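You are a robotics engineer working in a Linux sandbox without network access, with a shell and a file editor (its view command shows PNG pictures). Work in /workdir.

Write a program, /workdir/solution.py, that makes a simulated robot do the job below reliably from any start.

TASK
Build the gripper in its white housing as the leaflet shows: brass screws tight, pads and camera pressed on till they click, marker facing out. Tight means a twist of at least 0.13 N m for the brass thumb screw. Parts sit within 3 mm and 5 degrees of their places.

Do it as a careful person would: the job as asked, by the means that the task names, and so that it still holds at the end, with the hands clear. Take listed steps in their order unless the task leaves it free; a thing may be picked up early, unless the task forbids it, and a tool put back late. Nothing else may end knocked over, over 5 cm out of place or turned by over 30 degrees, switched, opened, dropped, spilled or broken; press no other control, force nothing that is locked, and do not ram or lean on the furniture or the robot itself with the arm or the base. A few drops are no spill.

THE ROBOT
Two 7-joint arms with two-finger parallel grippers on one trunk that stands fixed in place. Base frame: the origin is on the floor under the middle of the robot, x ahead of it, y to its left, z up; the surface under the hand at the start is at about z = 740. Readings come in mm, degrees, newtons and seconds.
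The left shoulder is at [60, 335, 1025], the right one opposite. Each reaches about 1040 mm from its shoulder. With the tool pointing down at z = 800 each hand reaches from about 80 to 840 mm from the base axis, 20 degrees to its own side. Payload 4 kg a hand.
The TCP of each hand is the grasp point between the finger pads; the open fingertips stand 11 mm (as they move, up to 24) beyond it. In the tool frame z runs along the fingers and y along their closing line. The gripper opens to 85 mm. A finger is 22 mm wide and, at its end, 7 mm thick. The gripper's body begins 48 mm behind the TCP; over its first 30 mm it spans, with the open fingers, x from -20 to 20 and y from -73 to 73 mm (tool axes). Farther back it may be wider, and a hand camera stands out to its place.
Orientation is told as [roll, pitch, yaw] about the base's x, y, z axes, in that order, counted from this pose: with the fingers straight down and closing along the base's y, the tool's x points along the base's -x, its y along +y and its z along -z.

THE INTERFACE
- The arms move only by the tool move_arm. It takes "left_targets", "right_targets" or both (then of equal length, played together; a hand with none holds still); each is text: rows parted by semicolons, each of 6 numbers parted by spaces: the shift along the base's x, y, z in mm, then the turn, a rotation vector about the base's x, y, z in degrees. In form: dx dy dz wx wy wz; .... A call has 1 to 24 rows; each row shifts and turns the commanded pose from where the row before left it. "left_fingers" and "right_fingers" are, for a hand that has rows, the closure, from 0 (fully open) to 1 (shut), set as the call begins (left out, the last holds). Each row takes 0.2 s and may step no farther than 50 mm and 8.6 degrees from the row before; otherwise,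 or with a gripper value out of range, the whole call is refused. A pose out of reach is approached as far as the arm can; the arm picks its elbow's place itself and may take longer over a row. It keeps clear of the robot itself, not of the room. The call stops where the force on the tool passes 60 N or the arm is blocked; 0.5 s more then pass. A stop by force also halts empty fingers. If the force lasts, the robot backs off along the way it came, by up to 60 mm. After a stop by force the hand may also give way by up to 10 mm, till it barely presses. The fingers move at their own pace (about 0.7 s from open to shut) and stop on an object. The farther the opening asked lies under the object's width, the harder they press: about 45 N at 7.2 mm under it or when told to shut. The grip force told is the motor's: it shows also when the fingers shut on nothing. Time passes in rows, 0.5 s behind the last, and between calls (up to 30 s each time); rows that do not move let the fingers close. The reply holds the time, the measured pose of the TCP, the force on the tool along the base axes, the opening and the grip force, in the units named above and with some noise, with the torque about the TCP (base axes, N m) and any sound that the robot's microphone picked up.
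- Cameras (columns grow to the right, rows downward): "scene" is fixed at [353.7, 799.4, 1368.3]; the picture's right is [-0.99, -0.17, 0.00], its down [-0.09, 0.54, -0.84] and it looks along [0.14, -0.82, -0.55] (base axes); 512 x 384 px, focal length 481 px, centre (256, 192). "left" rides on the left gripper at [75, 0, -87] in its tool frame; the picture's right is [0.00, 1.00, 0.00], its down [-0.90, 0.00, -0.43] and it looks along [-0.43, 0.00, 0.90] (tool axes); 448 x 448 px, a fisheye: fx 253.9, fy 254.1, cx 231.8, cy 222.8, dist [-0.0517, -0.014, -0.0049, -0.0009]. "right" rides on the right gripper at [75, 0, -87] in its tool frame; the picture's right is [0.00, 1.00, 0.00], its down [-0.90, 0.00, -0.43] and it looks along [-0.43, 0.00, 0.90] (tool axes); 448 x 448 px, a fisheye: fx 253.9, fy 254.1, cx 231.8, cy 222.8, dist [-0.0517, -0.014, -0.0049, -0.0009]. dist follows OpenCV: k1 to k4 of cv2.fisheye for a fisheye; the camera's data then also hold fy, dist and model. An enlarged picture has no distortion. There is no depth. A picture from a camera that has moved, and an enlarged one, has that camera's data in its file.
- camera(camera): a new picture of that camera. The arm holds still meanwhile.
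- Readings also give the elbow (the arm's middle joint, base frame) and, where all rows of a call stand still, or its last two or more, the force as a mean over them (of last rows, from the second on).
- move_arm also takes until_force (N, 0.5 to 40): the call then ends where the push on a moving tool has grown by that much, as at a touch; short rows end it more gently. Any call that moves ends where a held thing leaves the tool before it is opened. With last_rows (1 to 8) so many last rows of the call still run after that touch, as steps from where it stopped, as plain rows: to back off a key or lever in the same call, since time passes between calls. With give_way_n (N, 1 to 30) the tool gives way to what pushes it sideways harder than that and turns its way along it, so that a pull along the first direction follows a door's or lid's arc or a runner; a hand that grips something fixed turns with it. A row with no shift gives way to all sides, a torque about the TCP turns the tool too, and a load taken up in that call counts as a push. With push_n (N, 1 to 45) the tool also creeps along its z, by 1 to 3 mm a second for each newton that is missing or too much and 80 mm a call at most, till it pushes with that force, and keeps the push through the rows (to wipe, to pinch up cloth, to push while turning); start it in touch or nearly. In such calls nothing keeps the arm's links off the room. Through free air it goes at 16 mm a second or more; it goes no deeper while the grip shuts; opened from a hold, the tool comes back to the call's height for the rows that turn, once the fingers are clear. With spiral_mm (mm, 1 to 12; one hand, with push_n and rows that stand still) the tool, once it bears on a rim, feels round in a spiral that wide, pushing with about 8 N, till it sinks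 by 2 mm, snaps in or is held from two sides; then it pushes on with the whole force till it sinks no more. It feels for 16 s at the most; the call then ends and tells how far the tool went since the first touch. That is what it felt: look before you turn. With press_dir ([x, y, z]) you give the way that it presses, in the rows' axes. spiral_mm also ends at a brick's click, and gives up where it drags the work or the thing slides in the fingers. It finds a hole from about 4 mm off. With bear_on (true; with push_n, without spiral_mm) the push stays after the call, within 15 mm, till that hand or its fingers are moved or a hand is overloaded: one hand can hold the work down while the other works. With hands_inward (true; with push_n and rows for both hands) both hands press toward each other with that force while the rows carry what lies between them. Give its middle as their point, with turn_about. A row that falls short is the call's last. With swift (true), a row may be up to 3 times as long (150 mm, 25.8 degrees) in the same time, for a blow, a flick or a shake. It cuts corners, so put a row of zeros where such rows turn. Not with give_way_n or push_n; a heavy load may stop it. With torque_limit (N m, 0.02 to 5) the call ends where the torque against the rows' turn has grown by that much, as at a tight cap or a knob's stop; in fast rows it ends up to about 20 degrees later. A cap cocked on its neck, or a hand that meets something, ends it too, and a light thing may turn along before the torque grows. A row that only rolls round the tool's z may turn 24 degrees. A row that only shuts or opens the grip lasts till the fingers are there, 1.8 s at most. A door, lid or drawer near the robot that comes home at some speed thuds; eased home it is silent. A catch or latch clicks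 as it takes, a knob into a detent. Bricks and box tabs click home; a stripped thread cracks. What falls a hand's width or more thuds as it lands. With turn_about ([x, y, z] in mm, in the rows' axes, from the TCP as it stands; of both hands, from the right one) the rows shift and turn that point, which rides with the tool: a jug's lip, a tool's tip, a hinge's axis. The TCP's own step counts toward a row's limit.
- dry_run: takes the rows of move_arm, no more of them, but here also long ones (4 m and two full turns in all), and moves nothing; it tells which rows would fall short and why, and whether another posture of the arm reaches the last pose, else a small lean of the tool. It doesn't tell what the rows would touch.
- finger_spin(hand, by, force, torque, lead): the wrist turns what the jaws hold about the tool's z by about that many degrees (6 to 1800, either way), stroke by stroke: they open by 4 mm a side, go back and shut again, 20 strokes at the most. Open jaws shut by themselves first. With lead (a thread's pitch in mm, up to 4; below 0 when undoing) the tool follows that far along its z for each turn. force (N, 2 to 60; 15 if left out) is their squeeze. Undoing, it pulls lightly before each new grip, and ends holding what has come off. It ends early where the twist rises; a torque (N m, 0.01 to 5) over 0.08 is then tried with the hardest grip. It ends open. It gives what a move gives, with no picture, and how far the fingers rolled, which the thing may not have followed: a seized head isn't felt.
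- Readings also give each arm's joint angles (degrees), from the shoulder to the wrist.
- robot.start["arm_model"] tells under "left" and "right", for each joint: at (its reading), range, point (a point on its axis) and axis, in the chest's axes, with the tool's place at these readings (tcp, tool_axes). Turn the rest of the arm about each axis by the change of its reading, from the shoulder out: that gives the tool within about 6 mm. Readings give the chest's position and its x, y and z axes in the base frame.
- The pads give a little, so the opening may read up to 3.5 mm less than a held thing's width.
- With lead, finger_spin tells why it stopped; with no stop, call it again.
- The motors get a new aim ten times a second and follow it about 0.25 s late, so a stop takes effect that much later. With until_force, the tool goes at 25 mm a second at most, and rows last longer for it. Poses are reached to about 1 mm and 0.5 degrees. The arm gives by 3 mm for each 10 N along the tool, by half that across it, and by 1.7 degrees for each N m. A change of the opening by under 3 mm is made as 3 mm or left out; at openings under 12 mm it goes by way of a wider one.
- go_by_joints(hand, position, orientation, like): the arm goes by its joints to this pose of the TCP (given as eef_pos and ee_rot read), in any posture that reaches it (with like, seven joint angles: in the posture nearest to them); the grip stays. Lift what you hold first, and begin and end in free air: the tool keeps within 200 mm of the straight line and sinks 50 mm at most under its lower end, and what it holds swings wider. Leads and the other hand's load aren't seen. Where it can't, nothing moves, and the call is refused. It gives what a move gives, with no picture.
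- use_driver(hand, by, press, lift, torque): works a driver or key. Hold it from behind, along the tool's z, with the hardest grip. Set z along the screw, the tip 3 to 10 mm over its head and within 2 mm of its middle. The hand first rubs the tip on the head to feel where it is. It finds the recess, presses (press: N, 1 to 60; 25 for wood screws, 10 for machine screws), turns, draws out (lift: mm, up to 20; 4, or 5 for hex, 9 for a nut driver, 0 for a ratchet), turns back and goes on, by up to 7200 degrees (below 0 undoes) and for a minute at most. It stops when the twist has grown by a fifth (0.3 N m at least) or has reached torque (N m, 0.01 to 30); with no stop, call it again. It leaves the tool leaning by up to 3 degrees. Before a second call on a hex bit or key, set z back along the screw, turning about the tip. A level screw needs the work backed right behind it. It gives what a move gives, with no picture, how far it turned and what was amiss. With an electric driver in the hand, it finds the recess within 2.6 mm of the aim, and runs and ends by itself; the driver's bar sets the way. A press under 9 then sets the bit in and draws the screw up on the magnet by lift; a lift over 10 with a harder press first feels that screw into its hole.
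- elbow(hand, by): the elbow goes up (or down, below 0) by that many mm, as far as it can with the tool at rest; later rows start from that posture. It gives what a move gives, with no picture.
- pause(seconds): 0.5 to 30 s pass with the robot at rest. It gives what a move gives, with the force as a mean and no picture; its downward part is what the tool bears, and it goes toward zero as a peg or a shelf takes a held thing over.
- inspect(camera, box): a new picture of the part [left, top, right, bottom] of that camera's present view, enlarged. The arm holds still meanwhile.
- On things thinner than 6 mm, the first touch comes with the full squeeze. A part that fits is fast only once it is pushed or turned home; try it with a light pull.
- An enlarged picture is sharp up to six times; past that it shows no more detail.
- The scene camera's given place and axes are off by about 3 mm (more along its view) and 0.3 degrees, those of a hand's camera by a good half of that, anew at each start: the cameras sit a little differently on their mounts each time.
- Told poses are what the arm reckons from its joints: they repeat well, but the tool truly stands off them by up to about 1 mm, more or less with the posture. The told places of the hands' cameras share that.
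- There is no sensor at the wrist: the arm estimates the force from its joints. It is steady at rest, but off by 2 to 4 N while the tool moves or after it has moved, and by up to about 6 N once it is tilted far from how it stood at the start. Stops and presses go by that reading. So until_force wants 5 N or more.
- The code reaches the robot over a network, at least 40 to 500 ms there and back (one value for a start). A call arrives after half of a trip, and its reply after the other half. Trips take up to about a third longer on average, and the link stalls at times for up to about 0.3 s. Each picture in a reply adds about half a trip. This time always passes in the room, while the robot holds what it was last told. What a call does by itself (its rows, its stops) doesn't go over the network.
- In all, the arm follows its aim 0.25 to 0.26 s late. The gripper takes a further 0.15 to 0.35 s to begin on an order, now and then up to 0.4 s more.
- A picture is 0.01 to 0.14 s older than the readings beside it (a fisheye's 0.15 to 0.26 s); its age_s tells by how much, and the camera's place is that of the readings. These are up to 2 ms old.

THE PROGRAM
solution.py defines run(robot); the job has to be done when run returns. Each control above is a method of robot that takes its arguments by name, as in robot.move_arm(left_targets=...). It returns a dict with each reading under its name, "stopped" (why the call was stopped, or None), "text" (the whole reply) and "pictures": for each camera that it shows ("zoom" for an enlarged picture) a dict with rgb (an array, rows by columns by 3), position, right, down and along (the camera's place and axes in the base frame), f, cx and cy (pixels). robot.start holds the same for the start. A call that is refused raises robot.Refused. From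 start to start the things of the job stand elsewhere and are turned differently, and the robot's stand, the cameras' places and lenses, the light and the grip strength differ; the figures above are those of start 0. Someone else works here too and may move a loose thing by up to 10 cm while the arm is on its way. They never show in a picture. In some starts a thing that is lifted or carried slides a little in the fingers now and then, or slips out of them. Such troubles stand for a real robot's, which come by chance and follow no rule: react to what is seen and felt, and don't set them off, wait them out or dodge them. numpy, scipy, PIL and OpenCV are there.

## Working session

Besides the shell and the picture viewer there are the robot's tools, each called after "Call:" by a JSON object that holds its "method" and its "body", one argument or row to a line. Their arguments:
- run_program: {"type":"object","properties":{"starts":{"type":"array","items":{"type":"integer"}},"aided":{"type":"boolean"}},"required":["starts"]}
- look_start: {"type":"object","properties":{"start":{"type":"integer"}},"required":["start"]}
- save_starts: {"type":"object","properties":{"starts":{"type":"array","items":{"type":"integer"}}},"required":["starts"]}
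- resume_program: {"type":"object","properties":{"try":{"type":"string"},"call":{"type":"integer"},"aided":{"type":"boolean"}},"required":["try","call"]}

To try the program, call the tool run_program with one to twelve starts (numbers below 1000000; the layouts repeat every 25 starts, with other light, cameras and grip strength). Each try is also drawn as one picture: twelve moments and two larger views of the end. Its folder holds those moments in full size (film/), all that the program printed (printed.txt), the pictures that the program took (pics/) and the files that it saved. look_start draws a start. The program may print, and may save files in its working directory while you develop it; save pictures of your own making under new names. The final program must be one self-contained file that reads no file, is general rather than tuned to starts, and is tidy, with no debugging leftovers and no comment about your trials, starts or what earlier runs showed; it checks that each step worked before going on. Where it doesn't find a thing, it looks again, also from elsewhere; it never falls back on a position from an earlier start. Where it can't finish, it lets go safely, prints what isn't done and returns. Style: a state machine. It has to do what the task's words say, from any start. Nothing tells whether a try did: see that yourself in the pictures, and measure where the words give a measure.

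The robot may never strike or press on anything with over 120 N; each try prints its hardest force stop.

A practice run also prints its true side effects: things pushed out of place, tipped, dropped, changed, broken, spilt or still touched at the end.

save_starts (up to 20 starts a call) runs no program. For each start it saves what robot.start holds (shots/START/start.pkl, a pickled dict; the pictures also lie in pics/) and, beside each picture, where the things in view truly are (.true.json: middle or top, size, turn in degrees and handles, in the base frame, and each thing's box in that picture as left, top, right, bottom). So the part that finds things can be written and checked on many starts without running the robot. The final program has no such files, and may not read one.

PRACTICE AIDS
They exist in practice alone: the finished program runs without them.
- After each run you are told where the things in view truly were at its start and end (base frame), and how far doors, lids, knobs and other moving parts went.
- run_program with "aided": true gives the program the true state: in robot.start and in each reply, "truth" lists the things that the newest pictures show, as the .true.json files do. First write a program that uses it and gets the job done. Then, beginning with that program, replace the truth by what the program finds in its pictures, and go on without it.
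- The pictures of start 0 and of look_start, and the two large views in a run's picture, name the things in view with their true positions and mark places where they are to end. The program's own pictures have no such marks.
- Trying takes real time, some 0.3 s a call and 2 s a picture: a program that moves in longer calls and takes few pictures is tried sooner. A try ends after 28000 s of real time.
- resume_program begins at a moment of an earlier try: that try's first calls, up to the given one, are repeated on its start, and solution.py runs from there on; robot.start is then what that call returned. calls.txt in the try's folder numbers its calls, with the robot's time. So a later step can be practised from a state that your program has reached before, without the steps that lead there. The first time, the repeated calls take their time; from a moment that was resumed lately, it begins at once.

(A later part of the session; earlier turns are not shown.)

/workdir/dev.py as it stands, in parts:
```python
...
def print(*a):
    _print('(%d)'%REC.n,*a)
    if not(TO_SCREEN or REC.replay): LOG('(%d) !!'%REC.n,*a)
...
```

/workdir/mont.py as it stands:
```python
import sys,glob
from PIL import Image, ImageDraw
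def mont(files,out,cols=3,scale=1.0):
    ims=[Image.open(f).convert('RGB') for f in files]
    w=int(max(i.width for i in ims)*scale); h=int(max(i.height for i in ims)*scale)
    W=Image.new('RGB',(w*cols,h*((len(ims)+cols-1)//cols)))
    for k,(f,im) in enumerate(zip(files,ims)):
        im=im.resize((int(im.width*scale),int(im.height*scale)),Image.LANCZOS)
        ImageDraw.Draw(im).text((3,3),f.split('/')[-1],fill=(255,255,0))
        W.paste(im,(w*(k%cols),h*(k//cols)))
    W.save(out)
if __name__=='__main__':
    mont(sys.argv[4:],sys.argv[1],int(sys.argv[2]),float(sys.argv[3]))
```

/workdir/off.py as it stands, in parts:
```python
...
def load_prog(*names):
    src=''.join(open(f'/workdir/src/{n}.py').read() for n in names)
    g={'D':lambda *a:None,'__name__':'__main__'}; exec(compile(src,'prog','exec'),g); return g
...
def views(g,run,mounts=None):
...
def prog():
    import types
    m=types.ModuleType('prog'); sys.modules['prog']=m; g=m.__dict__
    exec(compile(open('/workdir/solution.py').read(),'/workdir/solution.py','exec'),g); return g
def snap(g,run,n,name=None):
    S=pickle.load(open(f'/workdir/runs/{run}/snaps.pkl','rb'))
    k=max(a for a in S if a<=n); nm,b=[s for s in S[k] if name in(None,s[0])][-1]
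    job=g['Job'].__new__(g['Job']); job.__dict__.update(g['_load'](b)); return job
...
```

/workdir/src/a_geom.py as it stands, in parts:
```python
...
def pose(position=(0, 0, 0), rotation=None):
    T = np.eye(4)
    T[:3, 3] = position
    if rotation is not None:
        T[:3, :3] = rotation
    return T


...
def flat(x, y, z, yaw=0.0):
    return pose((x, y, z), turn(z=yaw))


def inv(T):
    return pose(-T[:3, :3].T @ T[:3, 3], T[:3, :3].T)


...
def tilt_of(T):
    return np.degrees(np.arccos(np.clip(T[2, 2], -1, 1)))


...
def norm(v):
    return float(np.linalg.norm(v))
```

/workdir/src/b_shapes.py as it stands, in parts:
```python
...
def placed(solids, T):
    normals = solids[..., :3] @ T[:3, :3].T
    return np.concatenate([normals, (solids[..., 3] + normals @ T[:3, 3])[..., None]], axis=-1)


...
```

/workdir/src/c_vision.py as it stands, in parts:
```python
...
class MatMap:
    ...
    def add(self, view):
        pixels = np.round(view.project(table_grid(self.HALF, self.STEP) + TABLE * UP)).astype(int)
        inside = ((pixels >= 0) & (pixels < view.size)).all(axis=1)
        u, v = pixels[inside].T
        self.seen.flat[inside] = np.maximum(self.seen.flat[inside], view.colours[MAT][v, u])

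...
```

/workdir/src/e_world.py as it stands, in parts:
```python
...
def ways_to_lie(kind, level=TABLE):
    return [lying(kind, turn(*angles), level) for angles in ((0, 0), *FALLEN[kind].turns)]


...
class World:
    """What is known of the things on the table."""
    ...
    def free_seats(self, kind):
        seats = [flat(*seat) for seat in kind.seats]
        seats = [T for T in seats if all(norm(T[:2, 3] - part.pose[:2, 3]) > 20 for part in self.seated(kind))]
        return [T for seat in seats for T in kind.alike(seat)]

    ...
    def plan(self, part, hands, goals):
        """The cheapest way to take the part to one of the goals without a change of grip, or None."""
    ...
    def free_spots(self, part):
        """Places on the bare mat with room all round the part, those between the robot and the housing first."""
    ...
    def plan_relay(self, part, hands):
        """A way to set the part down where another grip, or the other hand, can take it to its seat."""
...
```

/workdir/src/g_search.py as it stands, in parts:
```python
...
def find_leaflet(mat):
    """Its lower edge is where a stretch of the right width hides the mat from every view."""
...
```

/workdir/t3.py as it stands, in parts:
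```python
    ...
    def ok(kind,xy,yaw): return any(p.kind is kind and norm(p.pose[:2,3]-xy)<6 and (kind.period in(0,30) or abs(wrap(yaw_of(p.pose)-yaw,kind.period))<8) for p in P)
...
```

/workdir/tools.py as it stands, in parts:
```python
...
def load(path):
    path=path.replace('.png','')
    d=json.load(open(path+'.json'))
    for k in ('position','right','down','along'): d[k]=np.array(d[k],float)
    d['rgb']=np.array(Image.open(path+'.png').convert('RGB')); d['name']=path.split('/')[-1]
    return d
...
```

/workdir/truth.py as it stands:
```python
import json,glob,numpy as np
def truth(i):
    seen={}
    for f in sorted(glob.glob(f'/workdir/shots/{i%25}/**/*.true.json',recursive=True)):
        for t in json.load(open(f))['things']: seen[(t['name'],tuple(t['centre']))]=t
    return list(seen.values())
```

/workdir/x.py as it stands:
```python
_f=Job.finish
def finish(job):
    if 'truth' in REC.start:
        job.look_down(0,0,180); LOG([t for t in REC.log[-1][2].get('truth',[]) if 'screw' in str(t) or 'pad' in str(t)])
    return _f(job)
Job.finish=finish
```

```bash
cd /workdir; ./mk.sh x.py; cat t3.py; echo ------; cat off.py; echo ------; cat t5.py; echo -----; cat ed.py; echo ----; cat mv.py; echo ---; cat tr.py; ls runs
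```

```text
from off import *
import cv2,time
from truth import truth
g=load_prog('a_geom','b_shapes','c_vision','d_hand','e_world','f_calib','g_search','t_truth'); globals().update({k:v for k,v in g.items() if k[0]!='_'})
np.set_printoptions(precision=2,suppress=True,linewidth=170)
for s in map(int,sys.argv[1:]):
    t0=time.time(); L=[]; g['D']=lambda *a:L.append(a)
    vs=views(g,'010_start%d'%s)[1:]
    c=[t['centre'] for t in truth(s) if t['name']=='cover screw holder'][0]; H=flat(c[0]+30,c[1]+180,818.5)
    for v in vs: v.tool=inv(H)@v.tool; v.camera=inv(H)@v.camera; v.fingers=placed(v.fingers,inv(H))
    P=truth_parts(H,s); w=World()
    for v in vs: w.mat.add(v)
    w.fixtures[LEAFLET]=find_leaflet(w.mat); t1=time.time()
    find_parts(w,vs)
    def ok(kind,xy,yaw): return any(p.kind is kind and norm(p.pose[:2,3]-xy)<6 and (kind.period in(0,30) or abs(wrap(yaw_of(p.pose)-yaw,kind.period))<8) for p in P)
    K={k.name:k for k in ORDER}
    print(s,'leaflet %.2f'%L[0][1],'found',len(w.parts),'right',sum(ok(p.kind,p.pose[:2,3],yaw_of(p.pose)) for p in w.parts),'%.0f+%.0f s'%(t1-t0,time.time()-t1),end=' ')
    o=[]
    for k in K.values():
        C=[a for a in L[1:] if a[1]==k.name]
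        good=[a for a in C if ok(k,a[3],a[4])]; bad=[a for a in C if not ok(k,a[3],a[4]) and a[5]]
        gv=[max([a[2] for a in good if norm(a[3]-p.pose[:2,3])<6],default=0) for p in P if p.kind is k]
        o.append('%s %.2f/%.2f'%(k.name[:3],min(gv),bad[0][2] if bad else 0))
    print(' '.join(o),flush=True)
    start,_=rec('010_start%d'%s); hands=[Hand(Fake(start),h) for h in('left','right')]
    for h in hands: h.adopt(H)
    out=[]; t0=time.time()
    for k in ORDER:
        part=w.loose(k)[0]; seats=w.free_seats(k); p=w.plan(part,hands,seats); r=''
        if not p:
            p=w.plan_relay(part,hands); r='RELAY%s%s'%(p.hand.side[0],p.goal[:2,3]); part.pose=p.goal; p=w.plan(part,hands,seats)
        out.append('%s %s%s%d%s(%.0f)'%(k.name[:3],r,p.hand.side[0].upper(),round(180-tilt_of(p.grip)),'d%d'%p.detour if p.detour else '',p.cost)); part.pose=p.goal; part.seated=True
    print('   ',' '.join(out),'%.0fs'%(time.time()-t0),flush=True)
------
import pickle,sys,os,numpy as np
sys.path.insert(0,'/workdir')
def load_prog(*names):
    src=''.join(open(f'/workdir/src/{n}.py').read() for n in names)
    g={'D':lambda *a:None,'__name__':'__main__'}; exec(compile(src,'prog','exec'),g); return g
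def rec(run): return pickle.load(open(f'/workdir/runs/{run}/rec.pkl','rb'))[:2]
class Fake:
    def __init__(s,start): s.start=start
def views(g,run,mounts=None):
    start,log=rec(run); H={h:g['Hand'](Fake(start),h) for h in('left','right')}; out=[]
    for i,(n,k,r) in enumerate(log):
        for h in H.values():
            if h.side+'_eef_pos' in r: h.note(r)
        if n=='inspect' and k['camera'] in H:
            h=H[k['camera']]; p=r['pictures']['zoom']
            tool=g['pose'](h.tool[:3,3],h.told_camera(p)[:3,:3]@h.told_mount[:3,:3].T)
            v=g['View'](p,tool,mounts[h.side] if mounts else h.mount,h.opening,h.mat_tint); h.mat_tint=v.mat_tint; v.side=h.side; v.n=i+1; out.append(v)
    return out
def prog():
    import types
    m=types.ModuleType('prog'); sys.modules['prog']=m; g=m.__dict__
    exec(compile(open('/workdir/solution.py').read(),'/workdir/solution.py','exec'),g); return g
def snap(g,run,n,name=None):
    S=pickle.load(open(f'/workdir/runs/{run}/snaps.pkl','rb'))
    k=max(a for a in S if a<=n); nm,b=[s for s in S[k] if name in(None,s[0])][-1]
    job=g['Job'].__new__(g['Job']); job.__dict__.update(g['_load'](b)); return job
def view(g,run,n,job=None):
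    R=pickle.load(open(f'/workdir/runs/{run}/rec.pkl','rb')); base=R[2] if len(R)>2 else 0
    nm,k,r=R[1][n-1-base]; job=job or snap(g,run,n-1); h=[h for h in job.hands if h.side==k['camera']][0]
    for a,b,c in R[1][:n-base]:
        if h.side+'_eef_pos' in c: h.note(c)
    p=r['pictures']['zoom']; tool=g['pose'](h.tool[:3,3],h.told_camera(p)[:3,:3]@h.told_mount[:3,:3].T)
    return g['View'](p,tool,h.mount,h.opening,h.mat_tint)
def plane(v,T,xs,ys,res=0.06,grid=2):
    import cv2
    a=np.arange(*xs,res); b=np.arange(ys[1],ys[0],-res); A,B=np.meshgrid(a,b)
    uv=v.project(np.stack([A,B,0*A],-1)@T[:3,:3].T+T[:3,3]).astype(np.float32)
    im=cv2.remap(v.rgb,uv[...,0],uv[...,1],cv2.INTER_CUBIC); o=im.copy()
    for t in np.arange(-100,100,grid):
        x=int(round((t-xs[0])/res)); y=int(round((ys[1]-t)/res))
        cv2.line(o,(x,0),(x,2000),(0,255,255),1); cv2.line(o,(0,y),(2000,y),(0,255,255),1)
    im=cv2.addWeighted(im,.8,o,.2,0)
    for t in np.arange(-100,100,grid):
        x=int(round((t-xs[0])/res)); y=int(round((ys[1]-t)/res))
        cv2.putText(im,'%g'%t,(x+1,10),0,.33,(255,255,0)); cv2.putText(im,'%g'%t,(0,y-1),0,.33,(255,255,0))
    return im
------
"""t5.py run snapcall kind n1,n2 n3,n4 ...: all-rest search offline"""
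import off,sys,time,numpy as np,cv2
g=off.prog(); np.set_printoptions(precision=2,suppress=True,linewidth=170)
run=sys.argv[1]
def DD(*a):
    if a[0]=='cand' and a[1]==K.name and a[2]+a[3]>0.9: print('  ',*[np.round(x,2) if isinstance(x,(np.ndarray,float)) else x for x in a[2:]])
g['D']=DD; K=g[sys.argv[3]]; F=[]
for grp in sys.argv[4:]:
    job=off.snap(g,run,int(sys.argv[2])); W=job.world
    ns=[int(n) for n in grp.split(',')]; V=[off.view(g,run,n) for n in ns]
    W.parts=[p for p in W.parts if p.kind is not K or p.seated]
    W.missing=lambda: [K]*(len(K.seats)-sum(p.kind is K for p in W.parts))
    t=time.time(); print(grp); n0=len(W.parts); g['find_parts'](W,V,True); print('   %.1f s'%(time.time()-t))
    for n,v in zip(ns,V):
        im=cv2.resize(v.rgb,None,fx=2,fy=2,interpolation=cv2.INTER_CUBIC)
        for p in W.parts[n0:]:
            pts,_=v.edges(K.shape,p.pose,W.solids(p))
            for u,w in v.project(g['apply'](p.pose,pts))*2+0.5: cv2.circle(im,(int(u*8),int(w*8)),14,(255,0,255),-1,cv2.LINE_AA,3)
        f=f'my/o{n}.png'; cv2.imwrite(f,im[...,::-1]); F.append(f)
from mont import mont
mont(F,'my/m.png',4,0.4)
-----
def sub(p,pairs):
    p=p if '.' in p else [f'/workdir/src/{f}' for f in __import__('os').listdir('/workdir/src') if f.startswith(p+'_')][0]
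    s=open(p).read()
    for a,b in pairs:
        if isinstance(a,tuple):
            assert s.count(a[0])==1,(p,a[0],s.count(a[0])); i=s.index(a[0]); j=s.index(a[1],i+1) if a[1] else len(s); s=s[:i]+b+s[j:]
        else:
            assert s.count(a)==1,(p,a,s.count(a)); s=s.replace(a,b)
    open(p,'w').write(s)
----
"""mv.py run cols scale n1 n2 ... : montage of overlays (or raw zoom pictures with an r prefix)"""
import sys,pickle,os,cv2
from mont import mont
run=sys.argv[1]; R=None; F=[]
for a in sys.argv[4:]:
    f=f'runs/{run}/ov/{int(a.lstrip("r")):03d}.jpg'
    if a[0]=='r' or not os.path.exists(f):
        R=R or pickle.load(open(f'runs/{run}/rec.pkl','rb')); n=int(a.lstrip('r')); f=f'my/r{n}.png'
        cv2.imwrite(f,cv2.resize(R[1][n-1-R[2]][2]['pictures']['zoom']['rgb'],None,fx=2,fy=2,interpolation=cv2.INTER_CUBIC)[...,::-1])
    F.append(f)
mont(F,'my/m.png',int(sys.argv[2]),float(sys.argv[3]))
---
"""tr.py run name from to : truth of a thing over calls"""
import pickle,sys,numpy as np
S,L,b=pickle.load(open(f'runs/{sys.argv[1]}/rec.pkl','rb'))
for n in range(int(sys.argv[3]),int(sys.argv[4])+1):
    nm,k,r=L[n-1-b]
    h='left' if ('left_targets' in k or k.get('hand')=='left' or k.get('camera')=='left') else 'right' if nm!='pause' else h if 'h' in dir() else 'left'
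    t=[(x['centre'],x.get('yaw'),x.get('tilt')) for x in r.get('truth',[]) if x['name'].endswith(sys.argv[2])]
    heard=[l for l in r['text'].split('\n') if 'heard' in l or 'stopped' in l]
    print(n,nm[:5],r.get('clock'),h[0],r.get(h+'_eef_pos'),r.get(h+'_force'),r.get(h+'_opening'),t,' '.join(heard)[:110])
002_start0
003_start0
004_start0
005_start0
006_start0
007_start0
008_start0
009_start0
009_start1
010_start0
010_start1
010_start10
010_start11
010_start2
010_start3
010_start4
010_start5
010_start6
010_start7
010_start8
010_start9
011_start7
012_start7
013_start7
014_start7
015_start7
016_start7
017_start7
018_start7
019_start7
020_start7
021_start0
021_start1
022_start2
023_start3
023_start4
023_start5
023_start6
023_start7
023_start8
```

```bash
cd /workdir; python3 - <<'E'
s=open('t3.py').read()
s=s.replace("np.set_printoptions(precision=2","wrap=lambda a,p:(a+p/2)%p-p/2\nnp.set_printoptions(precision=2")
s=s.replace("good=[a for a in C if ok(k,a[3],a[4])]; bad=[a for a in C if not ok(k,a[3],a[4]) and a[5]]","good=[a for a in C if ok(k,a[4][:2],a[6])]; bad=[a for a in C if not ok(k,a[4][:2],a[6]) and a[7]]")
s=s.replace("if norm(a[3]-p.pose[:2,3])<6","if norm(a[4][:2]-p.pose[:2,3])<6")
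open('t3.py','w').write(s)
E
(python3 t3.py 0 1 2 3 4 5 > my/t3a.txt 2>&1 &  python3 t3.py 6 7 8 9 10 11 > my/t3b.txt 2>&1; wait); cat my/t3a.txt my/t3b.txt
```

```text
0 leaflet 1.00 found 11 right 11 4+58 s mot 0.82/0.52 pin 0.75/0.00 jaw 0.91/0.56 cov 0.95/0.00 scr 0.78/0.50 pad 0.88/0.00 cam 0.93/0.54 mar 0.83/0.70
    mot R7(3) pin L0(0) jaw L0(0) jaw L4(1) cov R0(1) scr L14d12(10) scr R0(0) pad R10(7) pad L0(0) cam L4(1) mar R0(0) 8s
1 leaflet 1.00 found 11 right 11 4+81 s mot 0.97/0.53 pin 0.85/0.00 jaw 0.92/0.55 cov 0.83/0.00 scr 0.87/0.48 pad 0.95/0.00 cam 0.91/0.50 mar 0.91/0.71
    mot L0(1) pin L0(0) jaw L0(0) jaw R0(0) cov R0(1) scr R7(2) scr L0(0) pad L0(0) pad L0(0) cam L0(1) mar R0(0) 2s
2 leaflet 1.00 found 11 right 11 5+87 s mot 0.84/0.50 pin 0.77/0.00 jaw 0.92/0.49 cov 0.95/0.00 scr 0.93/0.51 pad 0.96/0.00 cam 0.97/0.50 mar 0.83/0.67
    mot L0(1) pin L0(0) jaw R4(1) jaw L0(1) cov R0(1) scr L4(1) scr R0(0) pad R0(0) pad R0(0) cam R0(1) mar R0(0) 2s
3 leaflet 1.00 found 11 right 11 5+86 s mot 0.93/0.50 pin 0.86/0.00 jaw 0.93/0.57 cov 0.95/0.00 scr 0.94/0.46 pad 0.93/0.00 cam 0.99/0.56 mar 0.90/0.66
    mot L4(2) pin L7(2) jaw L7(3) jaw L10d-12(5) cov R0(1) scr L0(0) scr R0(0) pad R0(0) pad L0(0) cam L4(1) mar R0(0) 3s
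4 leaflet 1.00 found 11 right 11 6+90 s mot 0.80/0.47 pin 0.88/0.00 jaw 0.90/0.51 cov 0.88/0.00 scr 0.90/0.48 pad 0.91/0.00 cam 0.97/0.52 mar 0.90/0.66
    mot R0(1) pin R0(0) jaw R10(4) jaw L10(4) cov R0(1) scr R0(0) scr R7(2) pad R0(0) pad R4(2) cam RELAYl[-115.    0.]R0(1) mar R0(1) 5s
5 leaflet 1.00 found 11 right 11 5+78 s mot 0.95/0.49 pin 0.85/0.00 jaw 0.89/0.51 cov 0.97/0.10 scr 0.91/0.48 pad 0.95/0.00 cam 0.96/0.55 mar 0.92/0.68
    mot L4(2) pin L0(0) jaw L0(0) jaw L0(0) cov R7(3) scr L7(1) scr L0(0) pad L0(0) pad L0(0) cam L4(1) mar L0(0) 2s
6 leaflet 1.00 found 11 right 11 4+54 s mot 0.92/0.48 pin 0.86/0.00 jaw 0.97/0.60 cov 0.89/0.00 scr 0.93/0.47 pad 0.98/0.00 cam 0.99/0.57 mar 0.98/0.69
    mot R0(1) pin R0(0) jaw R0(0) jaw L10(8) cov R0(1) scr R4(1) scr R10(3) pad R0(0) pad L21d-12(13) cam L0(0) mar L0(0) 4s
7 leaflet 1.00 found 11 right 11 4+70 s mot 0.91/0.51 pin 0.89/0.00 jaw 0.97/0.59 cov 0.96/0.00 scr 0.87/0.50 pad 0.85/0.00 cam 1.01/0.54 mar 0.93/0.69
    mot L0(1) pin R4(1) jaw L0(1) jaw R0(2) cov R0(1) scr R0(0) scr R0(0) pad L0(0) pad R0(0) cam L4(1) mar L10(3) 2s
8 leaflet 1.00 found 11 right 11 6+81 s mot 0.93/0.52 pin 0.87/0.00 jaw 0.95/0.51 cov 0.97/0.00 scr 0.96/0.52 pad 0.97/0.00 cam 0.95/0.55 mar 0.97/0.70
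    mot R0(1) pin L0(0) jaw L0(0) jaw L10(3) cov R0(1) scr R0(0) scr L4(1) pad R4(9) pad L0(0) cam L0(0) mar R0(0) 3s
9 leaflet 0.96 found 11 right 11 5+87 s mot 0.88/0.51 pin 0.90/0.00 jaw 0.93/0.56 cov 0.79/0.00 scr 0.92/0.52 pad 0.88/0.00 cam 0.92/0.55 mar 0.95/0.69
    mot L0(1) pin L4(2) jaw L4(1) jaw L0(0) cov R0(1) scr R0(0) scr L0(0) pad L0(1) pad R0(0) cam R7(4) mar L0(0) 3s
10 leaflet 1.00 found 11 right 11 5+95 s mot 0.92/0.51 pin 0.81/0.00 jaw 0.91/0.48 cov 0.84/0.00 scr 0.87/0.49 pad 0.94/0.00 cam 0.95/0.58 mar 0.99/0.69
    mot L7(2) pin L0(0) jaw R0(0) jaw R0(0) cov R0(1) scr R0(0) scr L0(0) pad L4(1) pad R0(0) cam L0(2) mar R0(0) 2s
Traceback (most recent call last):
  File "/workdir/t3.py", line 15, in <module>
    find_parts(w,vs)
    ~~~~~~~~~~^^^^^^
  File "prog", line 1402, in find_parts
  File "prog", line 1131, in solids
  File "prog", line 102, in placed
TypeError: 'NoneType' object is not subscriptable
```

```bash
cd /workdir; cat > t6.py <<'E'
from off import *
import cv2,time
from truth import truth
g=load_prog('a_geom','b_shapes','c_vision','d_hand','e_world','f_calib','g_search','t_truth'); globals().update({k:v for k,v in g.items() if k[0]!='_'})
np.set_printoptions(precision=2,suppress=True,linewidth=170)
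s=int(sys.argv[1]); g['D']=print
vs=views(g,'010_start%d'%s)[1:]
print(len(vs),[ (t['name'],t['centre'],t.get('yaw')) for t in truth(s) if 'leaf' in t['name'] or 'holder' in t['name'] or 'hous' in t['name']])
c=[t['centre'] for t in truth(s) if t['name']=='cover screw holder'][0]; H=flat(c[0]+30,c[1]+180,818.5)
for v in vs: v.tool=inv(H)@v.tool; v.camera=inv(H)@v.camera; v.fingers=placed(v.fingers,inv(H))
w=World()
for v in vs: w.mat.add(v)
find_leaflet(w.mat)
print([v.mat_tint for v in vs])
F=[]
for i,v in enumerate(vs): cv2.imwrite('my/v%d.png'%i,v.rgb[...,::-1]); F.append('my/v%d.png'%i)
cv2.imwrite('my/mat.png',w.mat.seen*255); F.append('my/mat.png')
from mont import mont
mont(F,'my/m.png',5,0.6)
E
python3 t6.py 11
```

```text
12 [('cover screw holder', [635.0, -150.0, 747.0], -90.0), ('marker plate holder', [528.0, 12.0, 747.0], -109.0)]
leaflet 0.041666668 [  90.  -132.   -78.5] -16.0
[(np.float32(-0.045198917), np.float32(-0.24463367)), (np.float32(-0.045198917), np.float32(-0.24463367)), (np.float32(-0.045198917), np.float32(-0.24463367)), (np.float32(-0.045198917), np.float32(-0.24463367)), (np.float32(-0.045198917), np.float32(-0.24463367)), (np.float32(-0.045198917), np.float32(-0.24463367)), (np.float32(-0.16682553), np.float32(-0.20994782)), (np.float32(-0.16682553), np.float32(-0.20994782)), (np.float32(-0.16682553), np.float32(-0.20994782)), (np.float32(-0.16682553), np.float32(-0.20994782)), (np.float32(-0.16682553), np.float32(-0.20994782)), (np.float32(-0.16682553), np.float32(-0.20994782))][ WARN:0@5.498] global loadsave.cpp:1063 imwrite_ Unsupported depth image for selected encoder is fallbacked to CV_8U.
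```

View /workdir/my/m.png

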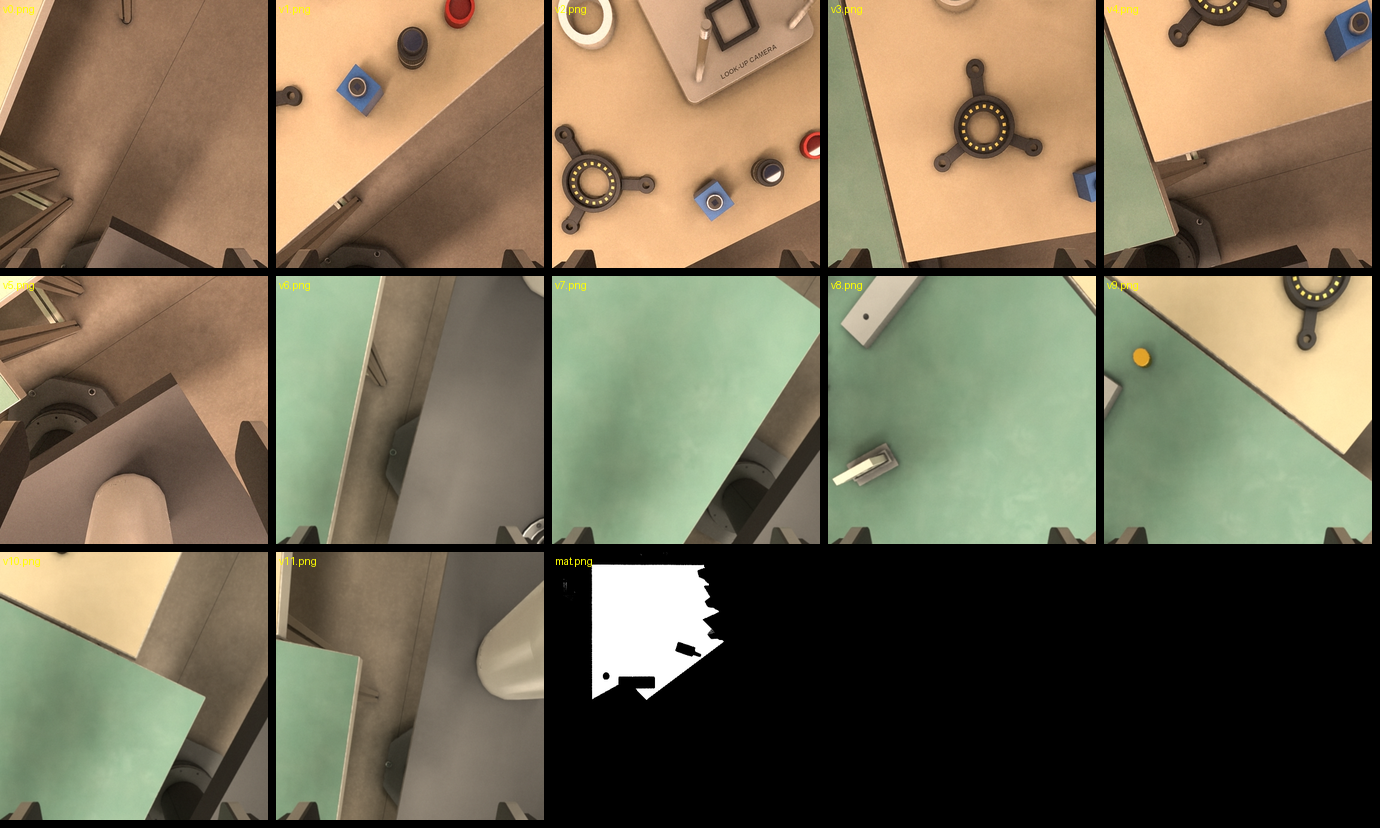

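```bash
cd /workdir; cat > t7.py <<'E'
"""t7.py run : planner on lying poses"""
import off,sys,time,numpy as np
g=off.prog(); np.set_printoptions(precision=2,suppress=True,linewidth=170)
globals().update({k:v for k,v in g.items() if k[0]!='_' and k!='print'})
import pickle
run=sys.argv[1]
S=pickle.load(open(f'runs/{run}/snaps.pkl','rb'))
names=sys.argv[2:]
done=set()
for n in sorted(S):
    for nm,b in S[n]:
        if nm!='approach': continue
        job=off.snap(g,run,n,'approach'); part=job.part; k=part.kind
        if k in done or (names and k.name[:3] not in names): continue
        done.add(k); W=job.world
        for p in W.parts: p.failed=[]; p.examined=False
        spot=W.free_spots(part)[0]
        for rest in ways_to_lie(k)[1:]:
            o=[]; t=time.time()
            for yaw in range(0,360,60):
                part.pose=flat(*spot,0,yaw)@rest
                p=W.plan(part,job.hands,W.free_seats(k)); r=''
                if not p: p=W.plan_relay(part,job.hands); r='R%d'%tilt_of(p.goal) if p else ''
                o.append('%s%s%d/%d(%.0f)'%(r,p.hand.side[0],180-tilt_of(part.pose@p.grip),180-tilt_of(p.goal@p.grip),p.cost) if p else '-')
            print(k.name,spot,'tilt %.0f'%tilt_of(rest),' '.join(o),'%.0f s'%(time.time()-t),flush=True)
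E
(timeout 550 python3 t7.py 023_start3 mot pin jaw scr > my/a.txt 2>&1 & timeout 550 python3 t7.py 023_start3 pad cam mar > my/b.txt 2>&1; wait); cat my/a.txt my/b.txt
```

```text
motor [-165.    0.] tilt 90 - l30/59(18) r35/54(14) r35/54(14) l35/54(14) r35/54(14) 5 s
pinion [-140.    0.] tilt 90 R89l0/0(18) l30/59(16) r30/59(20) r30/59(15) l30/59(15) l30/59(17) 2 s
pinion [-140.    0.] tilt 180 - R89l34/55(34) R89r34/55(29) R89l45/45(28) R89l45/45(29) R89r34/55(30) 7 s
jaw [-190.    0.] tilt 107 - R107l27/27(21) r47/59(14) l56/50(16) l47/59(14) r47/59(14) 7 s
jaw [-190.    0.] tilt 90 r30/59(15) r44/45(14) r44/45(13) r44/45(13) l30/59(14) l30/59(18) 1 s
jaw [-190.    0.] tilt 90 l49/45(13) r37/59(14) R0l45/50(14) l37/59(19) r41/54(14) l49/45(13) 4 s
screw [-140.    0.] tilt 65 l5/59(10) r19/45(9) r24/39(9) l35/30(9) l35/30(9) l19/45(9) 1 s
screw [-140.    0.] tilt 90 R65r5/20(13) l30/59(14) r30/59(15) l44/45(13) l45/45(13) l30/59(16) 6 s
screw [-140.    0.] tilt 180 - - - - - - 1 s
pad [-140.    0.] tilt 90 R89l0/0(12) l30/59(12) r30/59(12) l44/45(11) l40/50(11) l30/59(11) 6 s
pad [-140.    0.] tilt 90 r54/35(12) R89l0/0(13) R89l0/0(14) R89l0/0(13) l45/45(12) r44/45(11) 9 s
pad [-140.    0.] tilt 180 - R89l45/45(24) R89r54/35(23) R89l54/35(22) R89r54/35(22) R89r40/50(23) 18 s
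camera [-140.    0.] tilt 90 - R0l30/59(12) R0r30/59(12) R0r44/45(11) R0l45/45(11) R0r39/50(11) 75 s
camera [-140.    0.] tilt 90 R0r44/45(11) - - - R0l45/45(10) R0r44/45(11) 205 s
```

Call:
{"method": "run_program", "body": {
  "starts": [2,11],
  "aided": true
}}

```text
start 2: the program ran to its end; ended at 260 s after 121 calls; force stops 0; side effects: none; picture: runs/024_start2/film.png
truly, at the start (base frame, mm): gripper motor middle [527.0, 137.0, 764.0], turned -32.0 degrees; brass pinion middle [381.0, 38.0, 750.0], turned -151.0 degrees; toothed jaw middle [682.0, 143.0, 773.0], turned -162.0 degrees; toothed jaw middle [733.0, -92.0, 773.0], turned -74.0 degrees; gripper cover middle [705.0, -236.0, 754.0], turned -93.0 degrees; marker plate middle [504.0, 70.0, 774.0], turned -101.0 degrees; finger pad middle [499.0, -125.0, 751.0], turned 85.0 degrees; finger pad middle [542.0, -290.0, 751.0], turned 17.0 degrees; brass thumb screw middle [511.0, -58.0, 753.0], turned 169.0 degrees; brass thumb screw middle [714.0, 50.0, 753.0], turned -41.0 degrees; wrist camera middle [532.0, -2.0, 753.0], turned 60.0 degrees; cover screw holder middle [585.0, -200.0, 747.0], turned -90.0 degrees; marker plate holder middle [504.0, 70.0, 747.0], turned -101.0 degrees; cover rest middle [705.0, -236.0, 746.0], turned -93.0 degrees; white home button middle [505.0, 355.0, 747.0], turned -90.0 degrees; black ring light middle [469.0, -487.0, 747.0], turned -90.0 degrees
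truly, at the end (base frame, mm): gripper motor middle [558.0, 108.0, 754.0], turned -20.0 degrees; brass pinion middle [381.0, 38.0, 750.0], turned -151.0 degrees; toothed jaw middle [682.0, 143.0, 773.0], turned -162.0 degrees; toothed jaw middle [733.0, -92.0, 773.0], turned -74.0 degrees; gripper cover middle [705.0, -236.0, 754.0], turned -93.0 degrees; marker plate middle [504.0, 70.0, 774.0], turned -101.0 degrees; finger pad middle [499.0, -125.0, 751.0], turned 85.0 degrees; finger pad middle [542.0, -290.0, 751.0], turned 17.0 degrees; brass thumb screw middle [511.0, -58.0, 753.0], turned 169.0 degrees; brass thumb screw middle [714.0, 50.0, 753.0], turned -41.0 degrees; wrist camera middle [532.0, -2.0, 753.0], turned 60.0 degrees; black ring light middle [469.0, -487.0, 747.0], turned -90.0 degrees; blue camera body middle [367.0, -610.0, 761.0], turned -80.0 degrees; green run button middle [505.0, 475.0, 747.0], turned -90.0 degrees; black grip button middle [505.0, 415.0, 747.0], turned -90.0 degrees; white home button middle [505.0, 355.0, 747.0], turned -90.0 degrees
(92) the left hand stopped: stopped in row 4 (left hand): the held thing left the tool; the commanded pose is now the measured one
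(112) there is no way to take the motor to its place
(112) not done: motor, pinion, jaw, jaw, cover, screw, screw, pad, pad, camera, marker plate
(121) real 231 s, cpu 96 s

start 11: the program ran to its end; ended at 1043 s after 561 calls; force stops 0; side effects: none; picture: runs/024_start11/film.png
truly, at the start (base frame, mm): gripper motor middle [705.0, 191.0, 764.0], turned -99.0 degrees; brass pinion middle [408.0, 181.0, 750.0], turned 6.0 degrees; toothed jaw middle [611.0, 132.0, 773.0], turned -129.0 degrees; toothed jaw middle [742.0, 125.0, 773.0], turned 96.0 degrees; gripper cover middle [726.0, -140.0, 754.0], turned -95.0 degrees; marker plate middle [528.0, 12.0, 774.0], turned -109.0 degrees; finger pad middle [549.0, 160.0, 751.0], turned -151.0 degrees; finger pad middle [594.0, 39.0, 751.0], turned -127.0 degrees; brass thumb screw middle [714.0, -254.0, 753.0], turned 23.0 degrees; brass thumb screw middle [608.0, -251.0, 753.0], turned -146.0 degrees; wrist camera middle [704.0, 303.0, 753.0], turned -156.0 degrees; white home button middle [555.0, 405.0, 747.0], turned -90.0 degrees; cover screw holder middle [635.0, -150.0, 747.0], turned -90.0 degrees; marker plate holder middle [528.0, 12.0, 747.0], turned -109.0 degrees; black grip button middle [555.0, 465.0, 747.0], turned -90.0 degrees; marker tile middle [625.0, 435.0, 747.0], turned -78.0 degrees
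truly, at the end (base frame, mm): gripper motor middle [665.0, 30.0, 800.0], turned -180.0 degrees; brass pinion middle [665.0, 30.0, 818.0], turned 1.0 degrees; toothed jaw middle [674.0, 21.0, 841.0], turned -90.0 degrees; toothed jaw middle [657.0, 40.0, 841.0], turned 90.0 degrees; gripper cover middle [665.0, 31.0, 821.0], turned -90.0 degrees; marker plate middle [629.0, 30.0, 814.0], turned -90.0 degrees; finger pad middle [665.0, 67.0, 867.0], turned -90.0 degrees; finger pad middle [665.0, -6.0, 867.0], turned -90.0 degrees; brass thumb screw middle [665.0, 102.0, 826.0], turned -3.0 degrees; brass thumb screw middle [665.0, -42.0, 826.0], turned -131.0 degrees; wrist camera middle [709.0, 30.0, 819.0], turned -90.0 degrees; blue camera body middle [417.0, -560.0, 761.0], turned -80.0 degrees; black ring light middle [520.0, -437.0, 747.0], turned -90.0 degrees; camera lens middle [415.0, -633.0, 758.0], turned -90.0 degrees; black grip button middle [555.0, 465.0, 747.0], turned -90.0 degrees; green run button middle [555.0, 525.0, 747.0], turned -90.0 degrees
(561) real 797 s, cpu 117 s
```

```bash
cd /workdir; cat runs/024_start2/log.txt | cut -c1-260 | tail -40; python3 tr.py 024_start2 motor 80 100
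```

```text
(23) mount [ 1.26  0.73 -1.71  0.02 -0.04 -0.02] rms 0.16 housing [615.15 -19.99 817.92] 0.03 0.12
(42) mount [ 1.16  0.19  3.52 -0.05  0.07 -0.03] rms 0.19 housing [615.31 -19.8  818.5 ] 0.14 0.15
(80) leaflet 1.0 [178.   48.  -78.5] -4.0
(80) world mot -88,158 | pin -234,59 | jaw 117,-100 | jaw 39,163 | cov 90,-216 | scr 99,70 | scr -104,-38 | pad -116,-104 | pad -73,-269 | cam -82,19 | mar -111,91 missing []
(80) plan motor left 0.82 -0.0 [  0.    0.  -42.5] 0.0 lean 0.0
(83) sight 1.02 0.58 156 [-0.82 -0.66  0.01  0.02  0.03  0.29]
(86) sight 1.09 0.64 123 [-0.03  0.3  -0.09 -0.01 -0.01  0.24]
(90) gripped 8.0 32.0 0.61 89 [-0.13  0.07 -0.37  0.06 -0.51  0.19]
   [92] move_a {} [525.7, 137.6, 895.4] [0.4, 0.1, -1.8] 0.0 stopped in row 4 (left hand): the held thing left the tool; the commanded pose is now the measured one
(92) !! the left hand stopped: stopped in row 4 (left hand): the held thing left the tool; the commanded pose is now the measured one
(100) world pin -234,59 | jaw 117,-100 | jaw 39,163 | cov 90,-216 | scr 99,70 | scr -104,-38 | pad -116,-104 | pad -73,-269 | cam -82,19 | mar -111,91 | mot -74,146 (off 18) tilt 92 missing []
(112) world pin -234,59 | jaw 117,-100 | jaw 39,163 | cov 90,-216 | scr 99,70 | scr -104,-38 | pad -116,-104 | pad -73,-269 | cam -82,19 | mar -111,91 | mot -73,145 (off 19) tilt 81 missing []
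(112) !! there is no way to take the motor to its place
(112) !! not done: motor, pinion, jaw, jaw, cover, screw, screw, pad, pad, camera, marker plate
[{'name': 'finger pad', 'centre': [499.0, -125.0, 751.0], 'size': [15.0, 23.0, 22.0], 'yaw': 85.0, 'tilt': 0, 'foot_top_z': [740.0, 762.0]}, {'name': 'finger pad', 'centre': [542.0, -290.0, 751.0], 'size': [15.0, 23.0, 22.0], 'yaw': 17.0, 'tilt': 0, 'foot_top_
(121) !! real 231 s, cpu 96 s
80 inspe None l None None None [([527.0, 137.0, 764.0], -32.0, 0)] 
81 move_ 178.0 l [497.8, 156.7, 847.6] [0.5, -1.0, 0.1] 18.6 [([527.0, 137.0, 764.0], -32.0, 0)] 
82 pause 179.3 l [497.8, 156.5, 848.4] [0.9, -0.7, 0.0] 18.6 [([527.0, 137.0, 764.0], -32.0, 0)] 
83 inspe None l None None None [([527.0, 137.0, 764.0], -32.0, 0)] 
84 move_ 181.6 l [526.6, 137.2, 820.0] [-0.2, -0.5, -1.0] 18.6 [([527.0, 137.0, 764.0], -32.0, 0)] 
85 pause 182.9 l [526.4, 137.6, 820.0] [0.0, -0.8, -1.0] 18.6 [([527.0, 137.0, 764.0], -32.0, 0)] 
86 inspe None l None None None [([527.0, 137.0, 764.0], -32.0, 0)] 
87 move_ 185.6 l [526.4, 136.8, 798.6] [-0.3, 0.6, 0.2] 18.6 [([527.0, 137.0, 764.0], -32.0, 0)] 
88 move_ 187.0 l [526.6, 137.0, 798.9] [-0.6, 0.7, 0.6] 8.0 [([527.0, 137.0, 765.0], -32.0, 0)] 
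89 pause 188.3 l [526.5, 137.0, 798.9] [-0.4, 0.8, 0.6] 8.0 [([527.0, 137.0, 765.0], -32.0, 0)] 
90 inspe None l None None None [([527.0, 137.0, 765.0], -32.0, 0)] 
91 move_ 190.4 l [526.6, 137.3, 822.2] [1.7, 0.8, -1.7] 8.0 [([527.0, 137.0, 788.0], -32.0, 0)] 
92 move_ 191.9 l [525.7, 137.6, 895.4] [0.4, 0.1, -1.8] 0.0 [([558.0, 108.0, 754.0], -20.0, 90)] stopped in row 4 (left hand): the held thing left the tool; the commanded pose is now the measured one
93 pause 193.2 l [525.8, 137.5, 895.4] [0.1, 0.0, -1.5] 0.0 [([558.0, 108.0, 754.0], -20.0, 90)] 
94 move_ 194.8 l [525.4, 138.0, 925.7] [0.5, 0.4, -1.6] 0.0 [([558.0, 108.0, 754.0], -20.0, 90)] 
95 move_ 196.4 l [475.7, 160.5, 970.2] [2.0, -0.8, 0.5] 84.7 [([558.0, 108.0, 754.0], -20.0, 90)] 
96 pause 197.7 l [475.7, 160.1, 968.7] [1.0, -0.2, 0.0] 84.7 [([558.0, 108.0, 754.0], -20.0, 90)] 
97 inspe None l None None None [([558.0, 108.0, 754.0], -20.0, 90)] 
98 move_ 200.8 l [405.7, 158.2, 969.3] [0.9, 0.1, -0.4] 84.7 [([558.0, 108.0, 754.0], -20.0, 90)] 
99 pause 202.2 l [405.9, 158.2, 969.2] [0.8, -0.1, -0.4] 84.7 [([558.0, 108.0, 754.0], -20.0, 90)] 
100 inspe None l None None None [([558.0, 108.0, 754.0], -20.0, 90)] 
```

View /workdir/runs/024_start2/film.png

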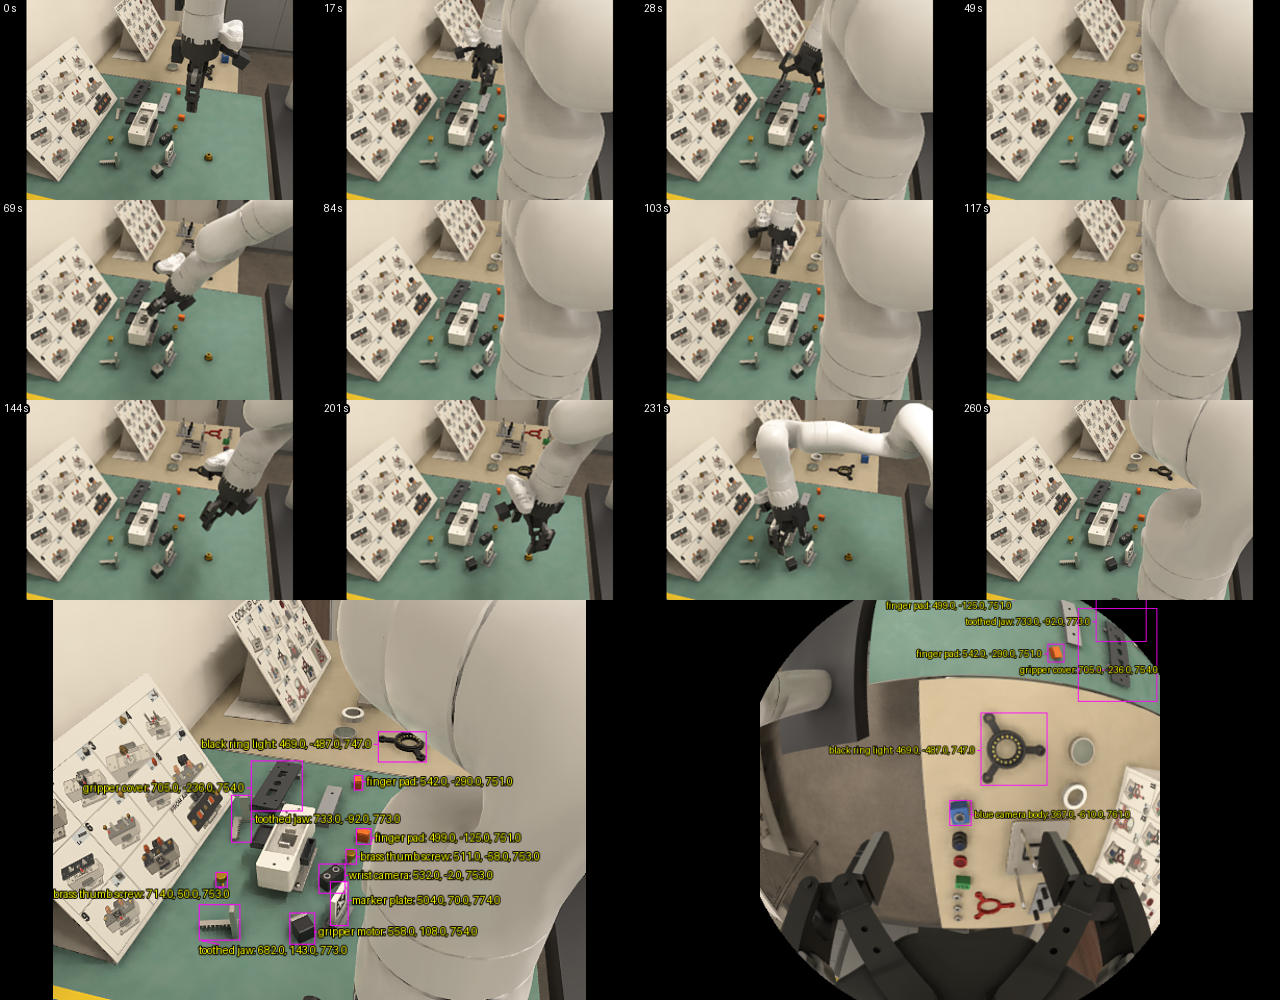

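```bash
cd /workdir; ls runs/024_start2/ov; python3 mv.py 024_start2 3 0.5 97 100 103 106 109 112
```

```text
083.jpg
086.jpg
090.jpg
103.jpg
106.jpg
109.jpg
112.jpg
```

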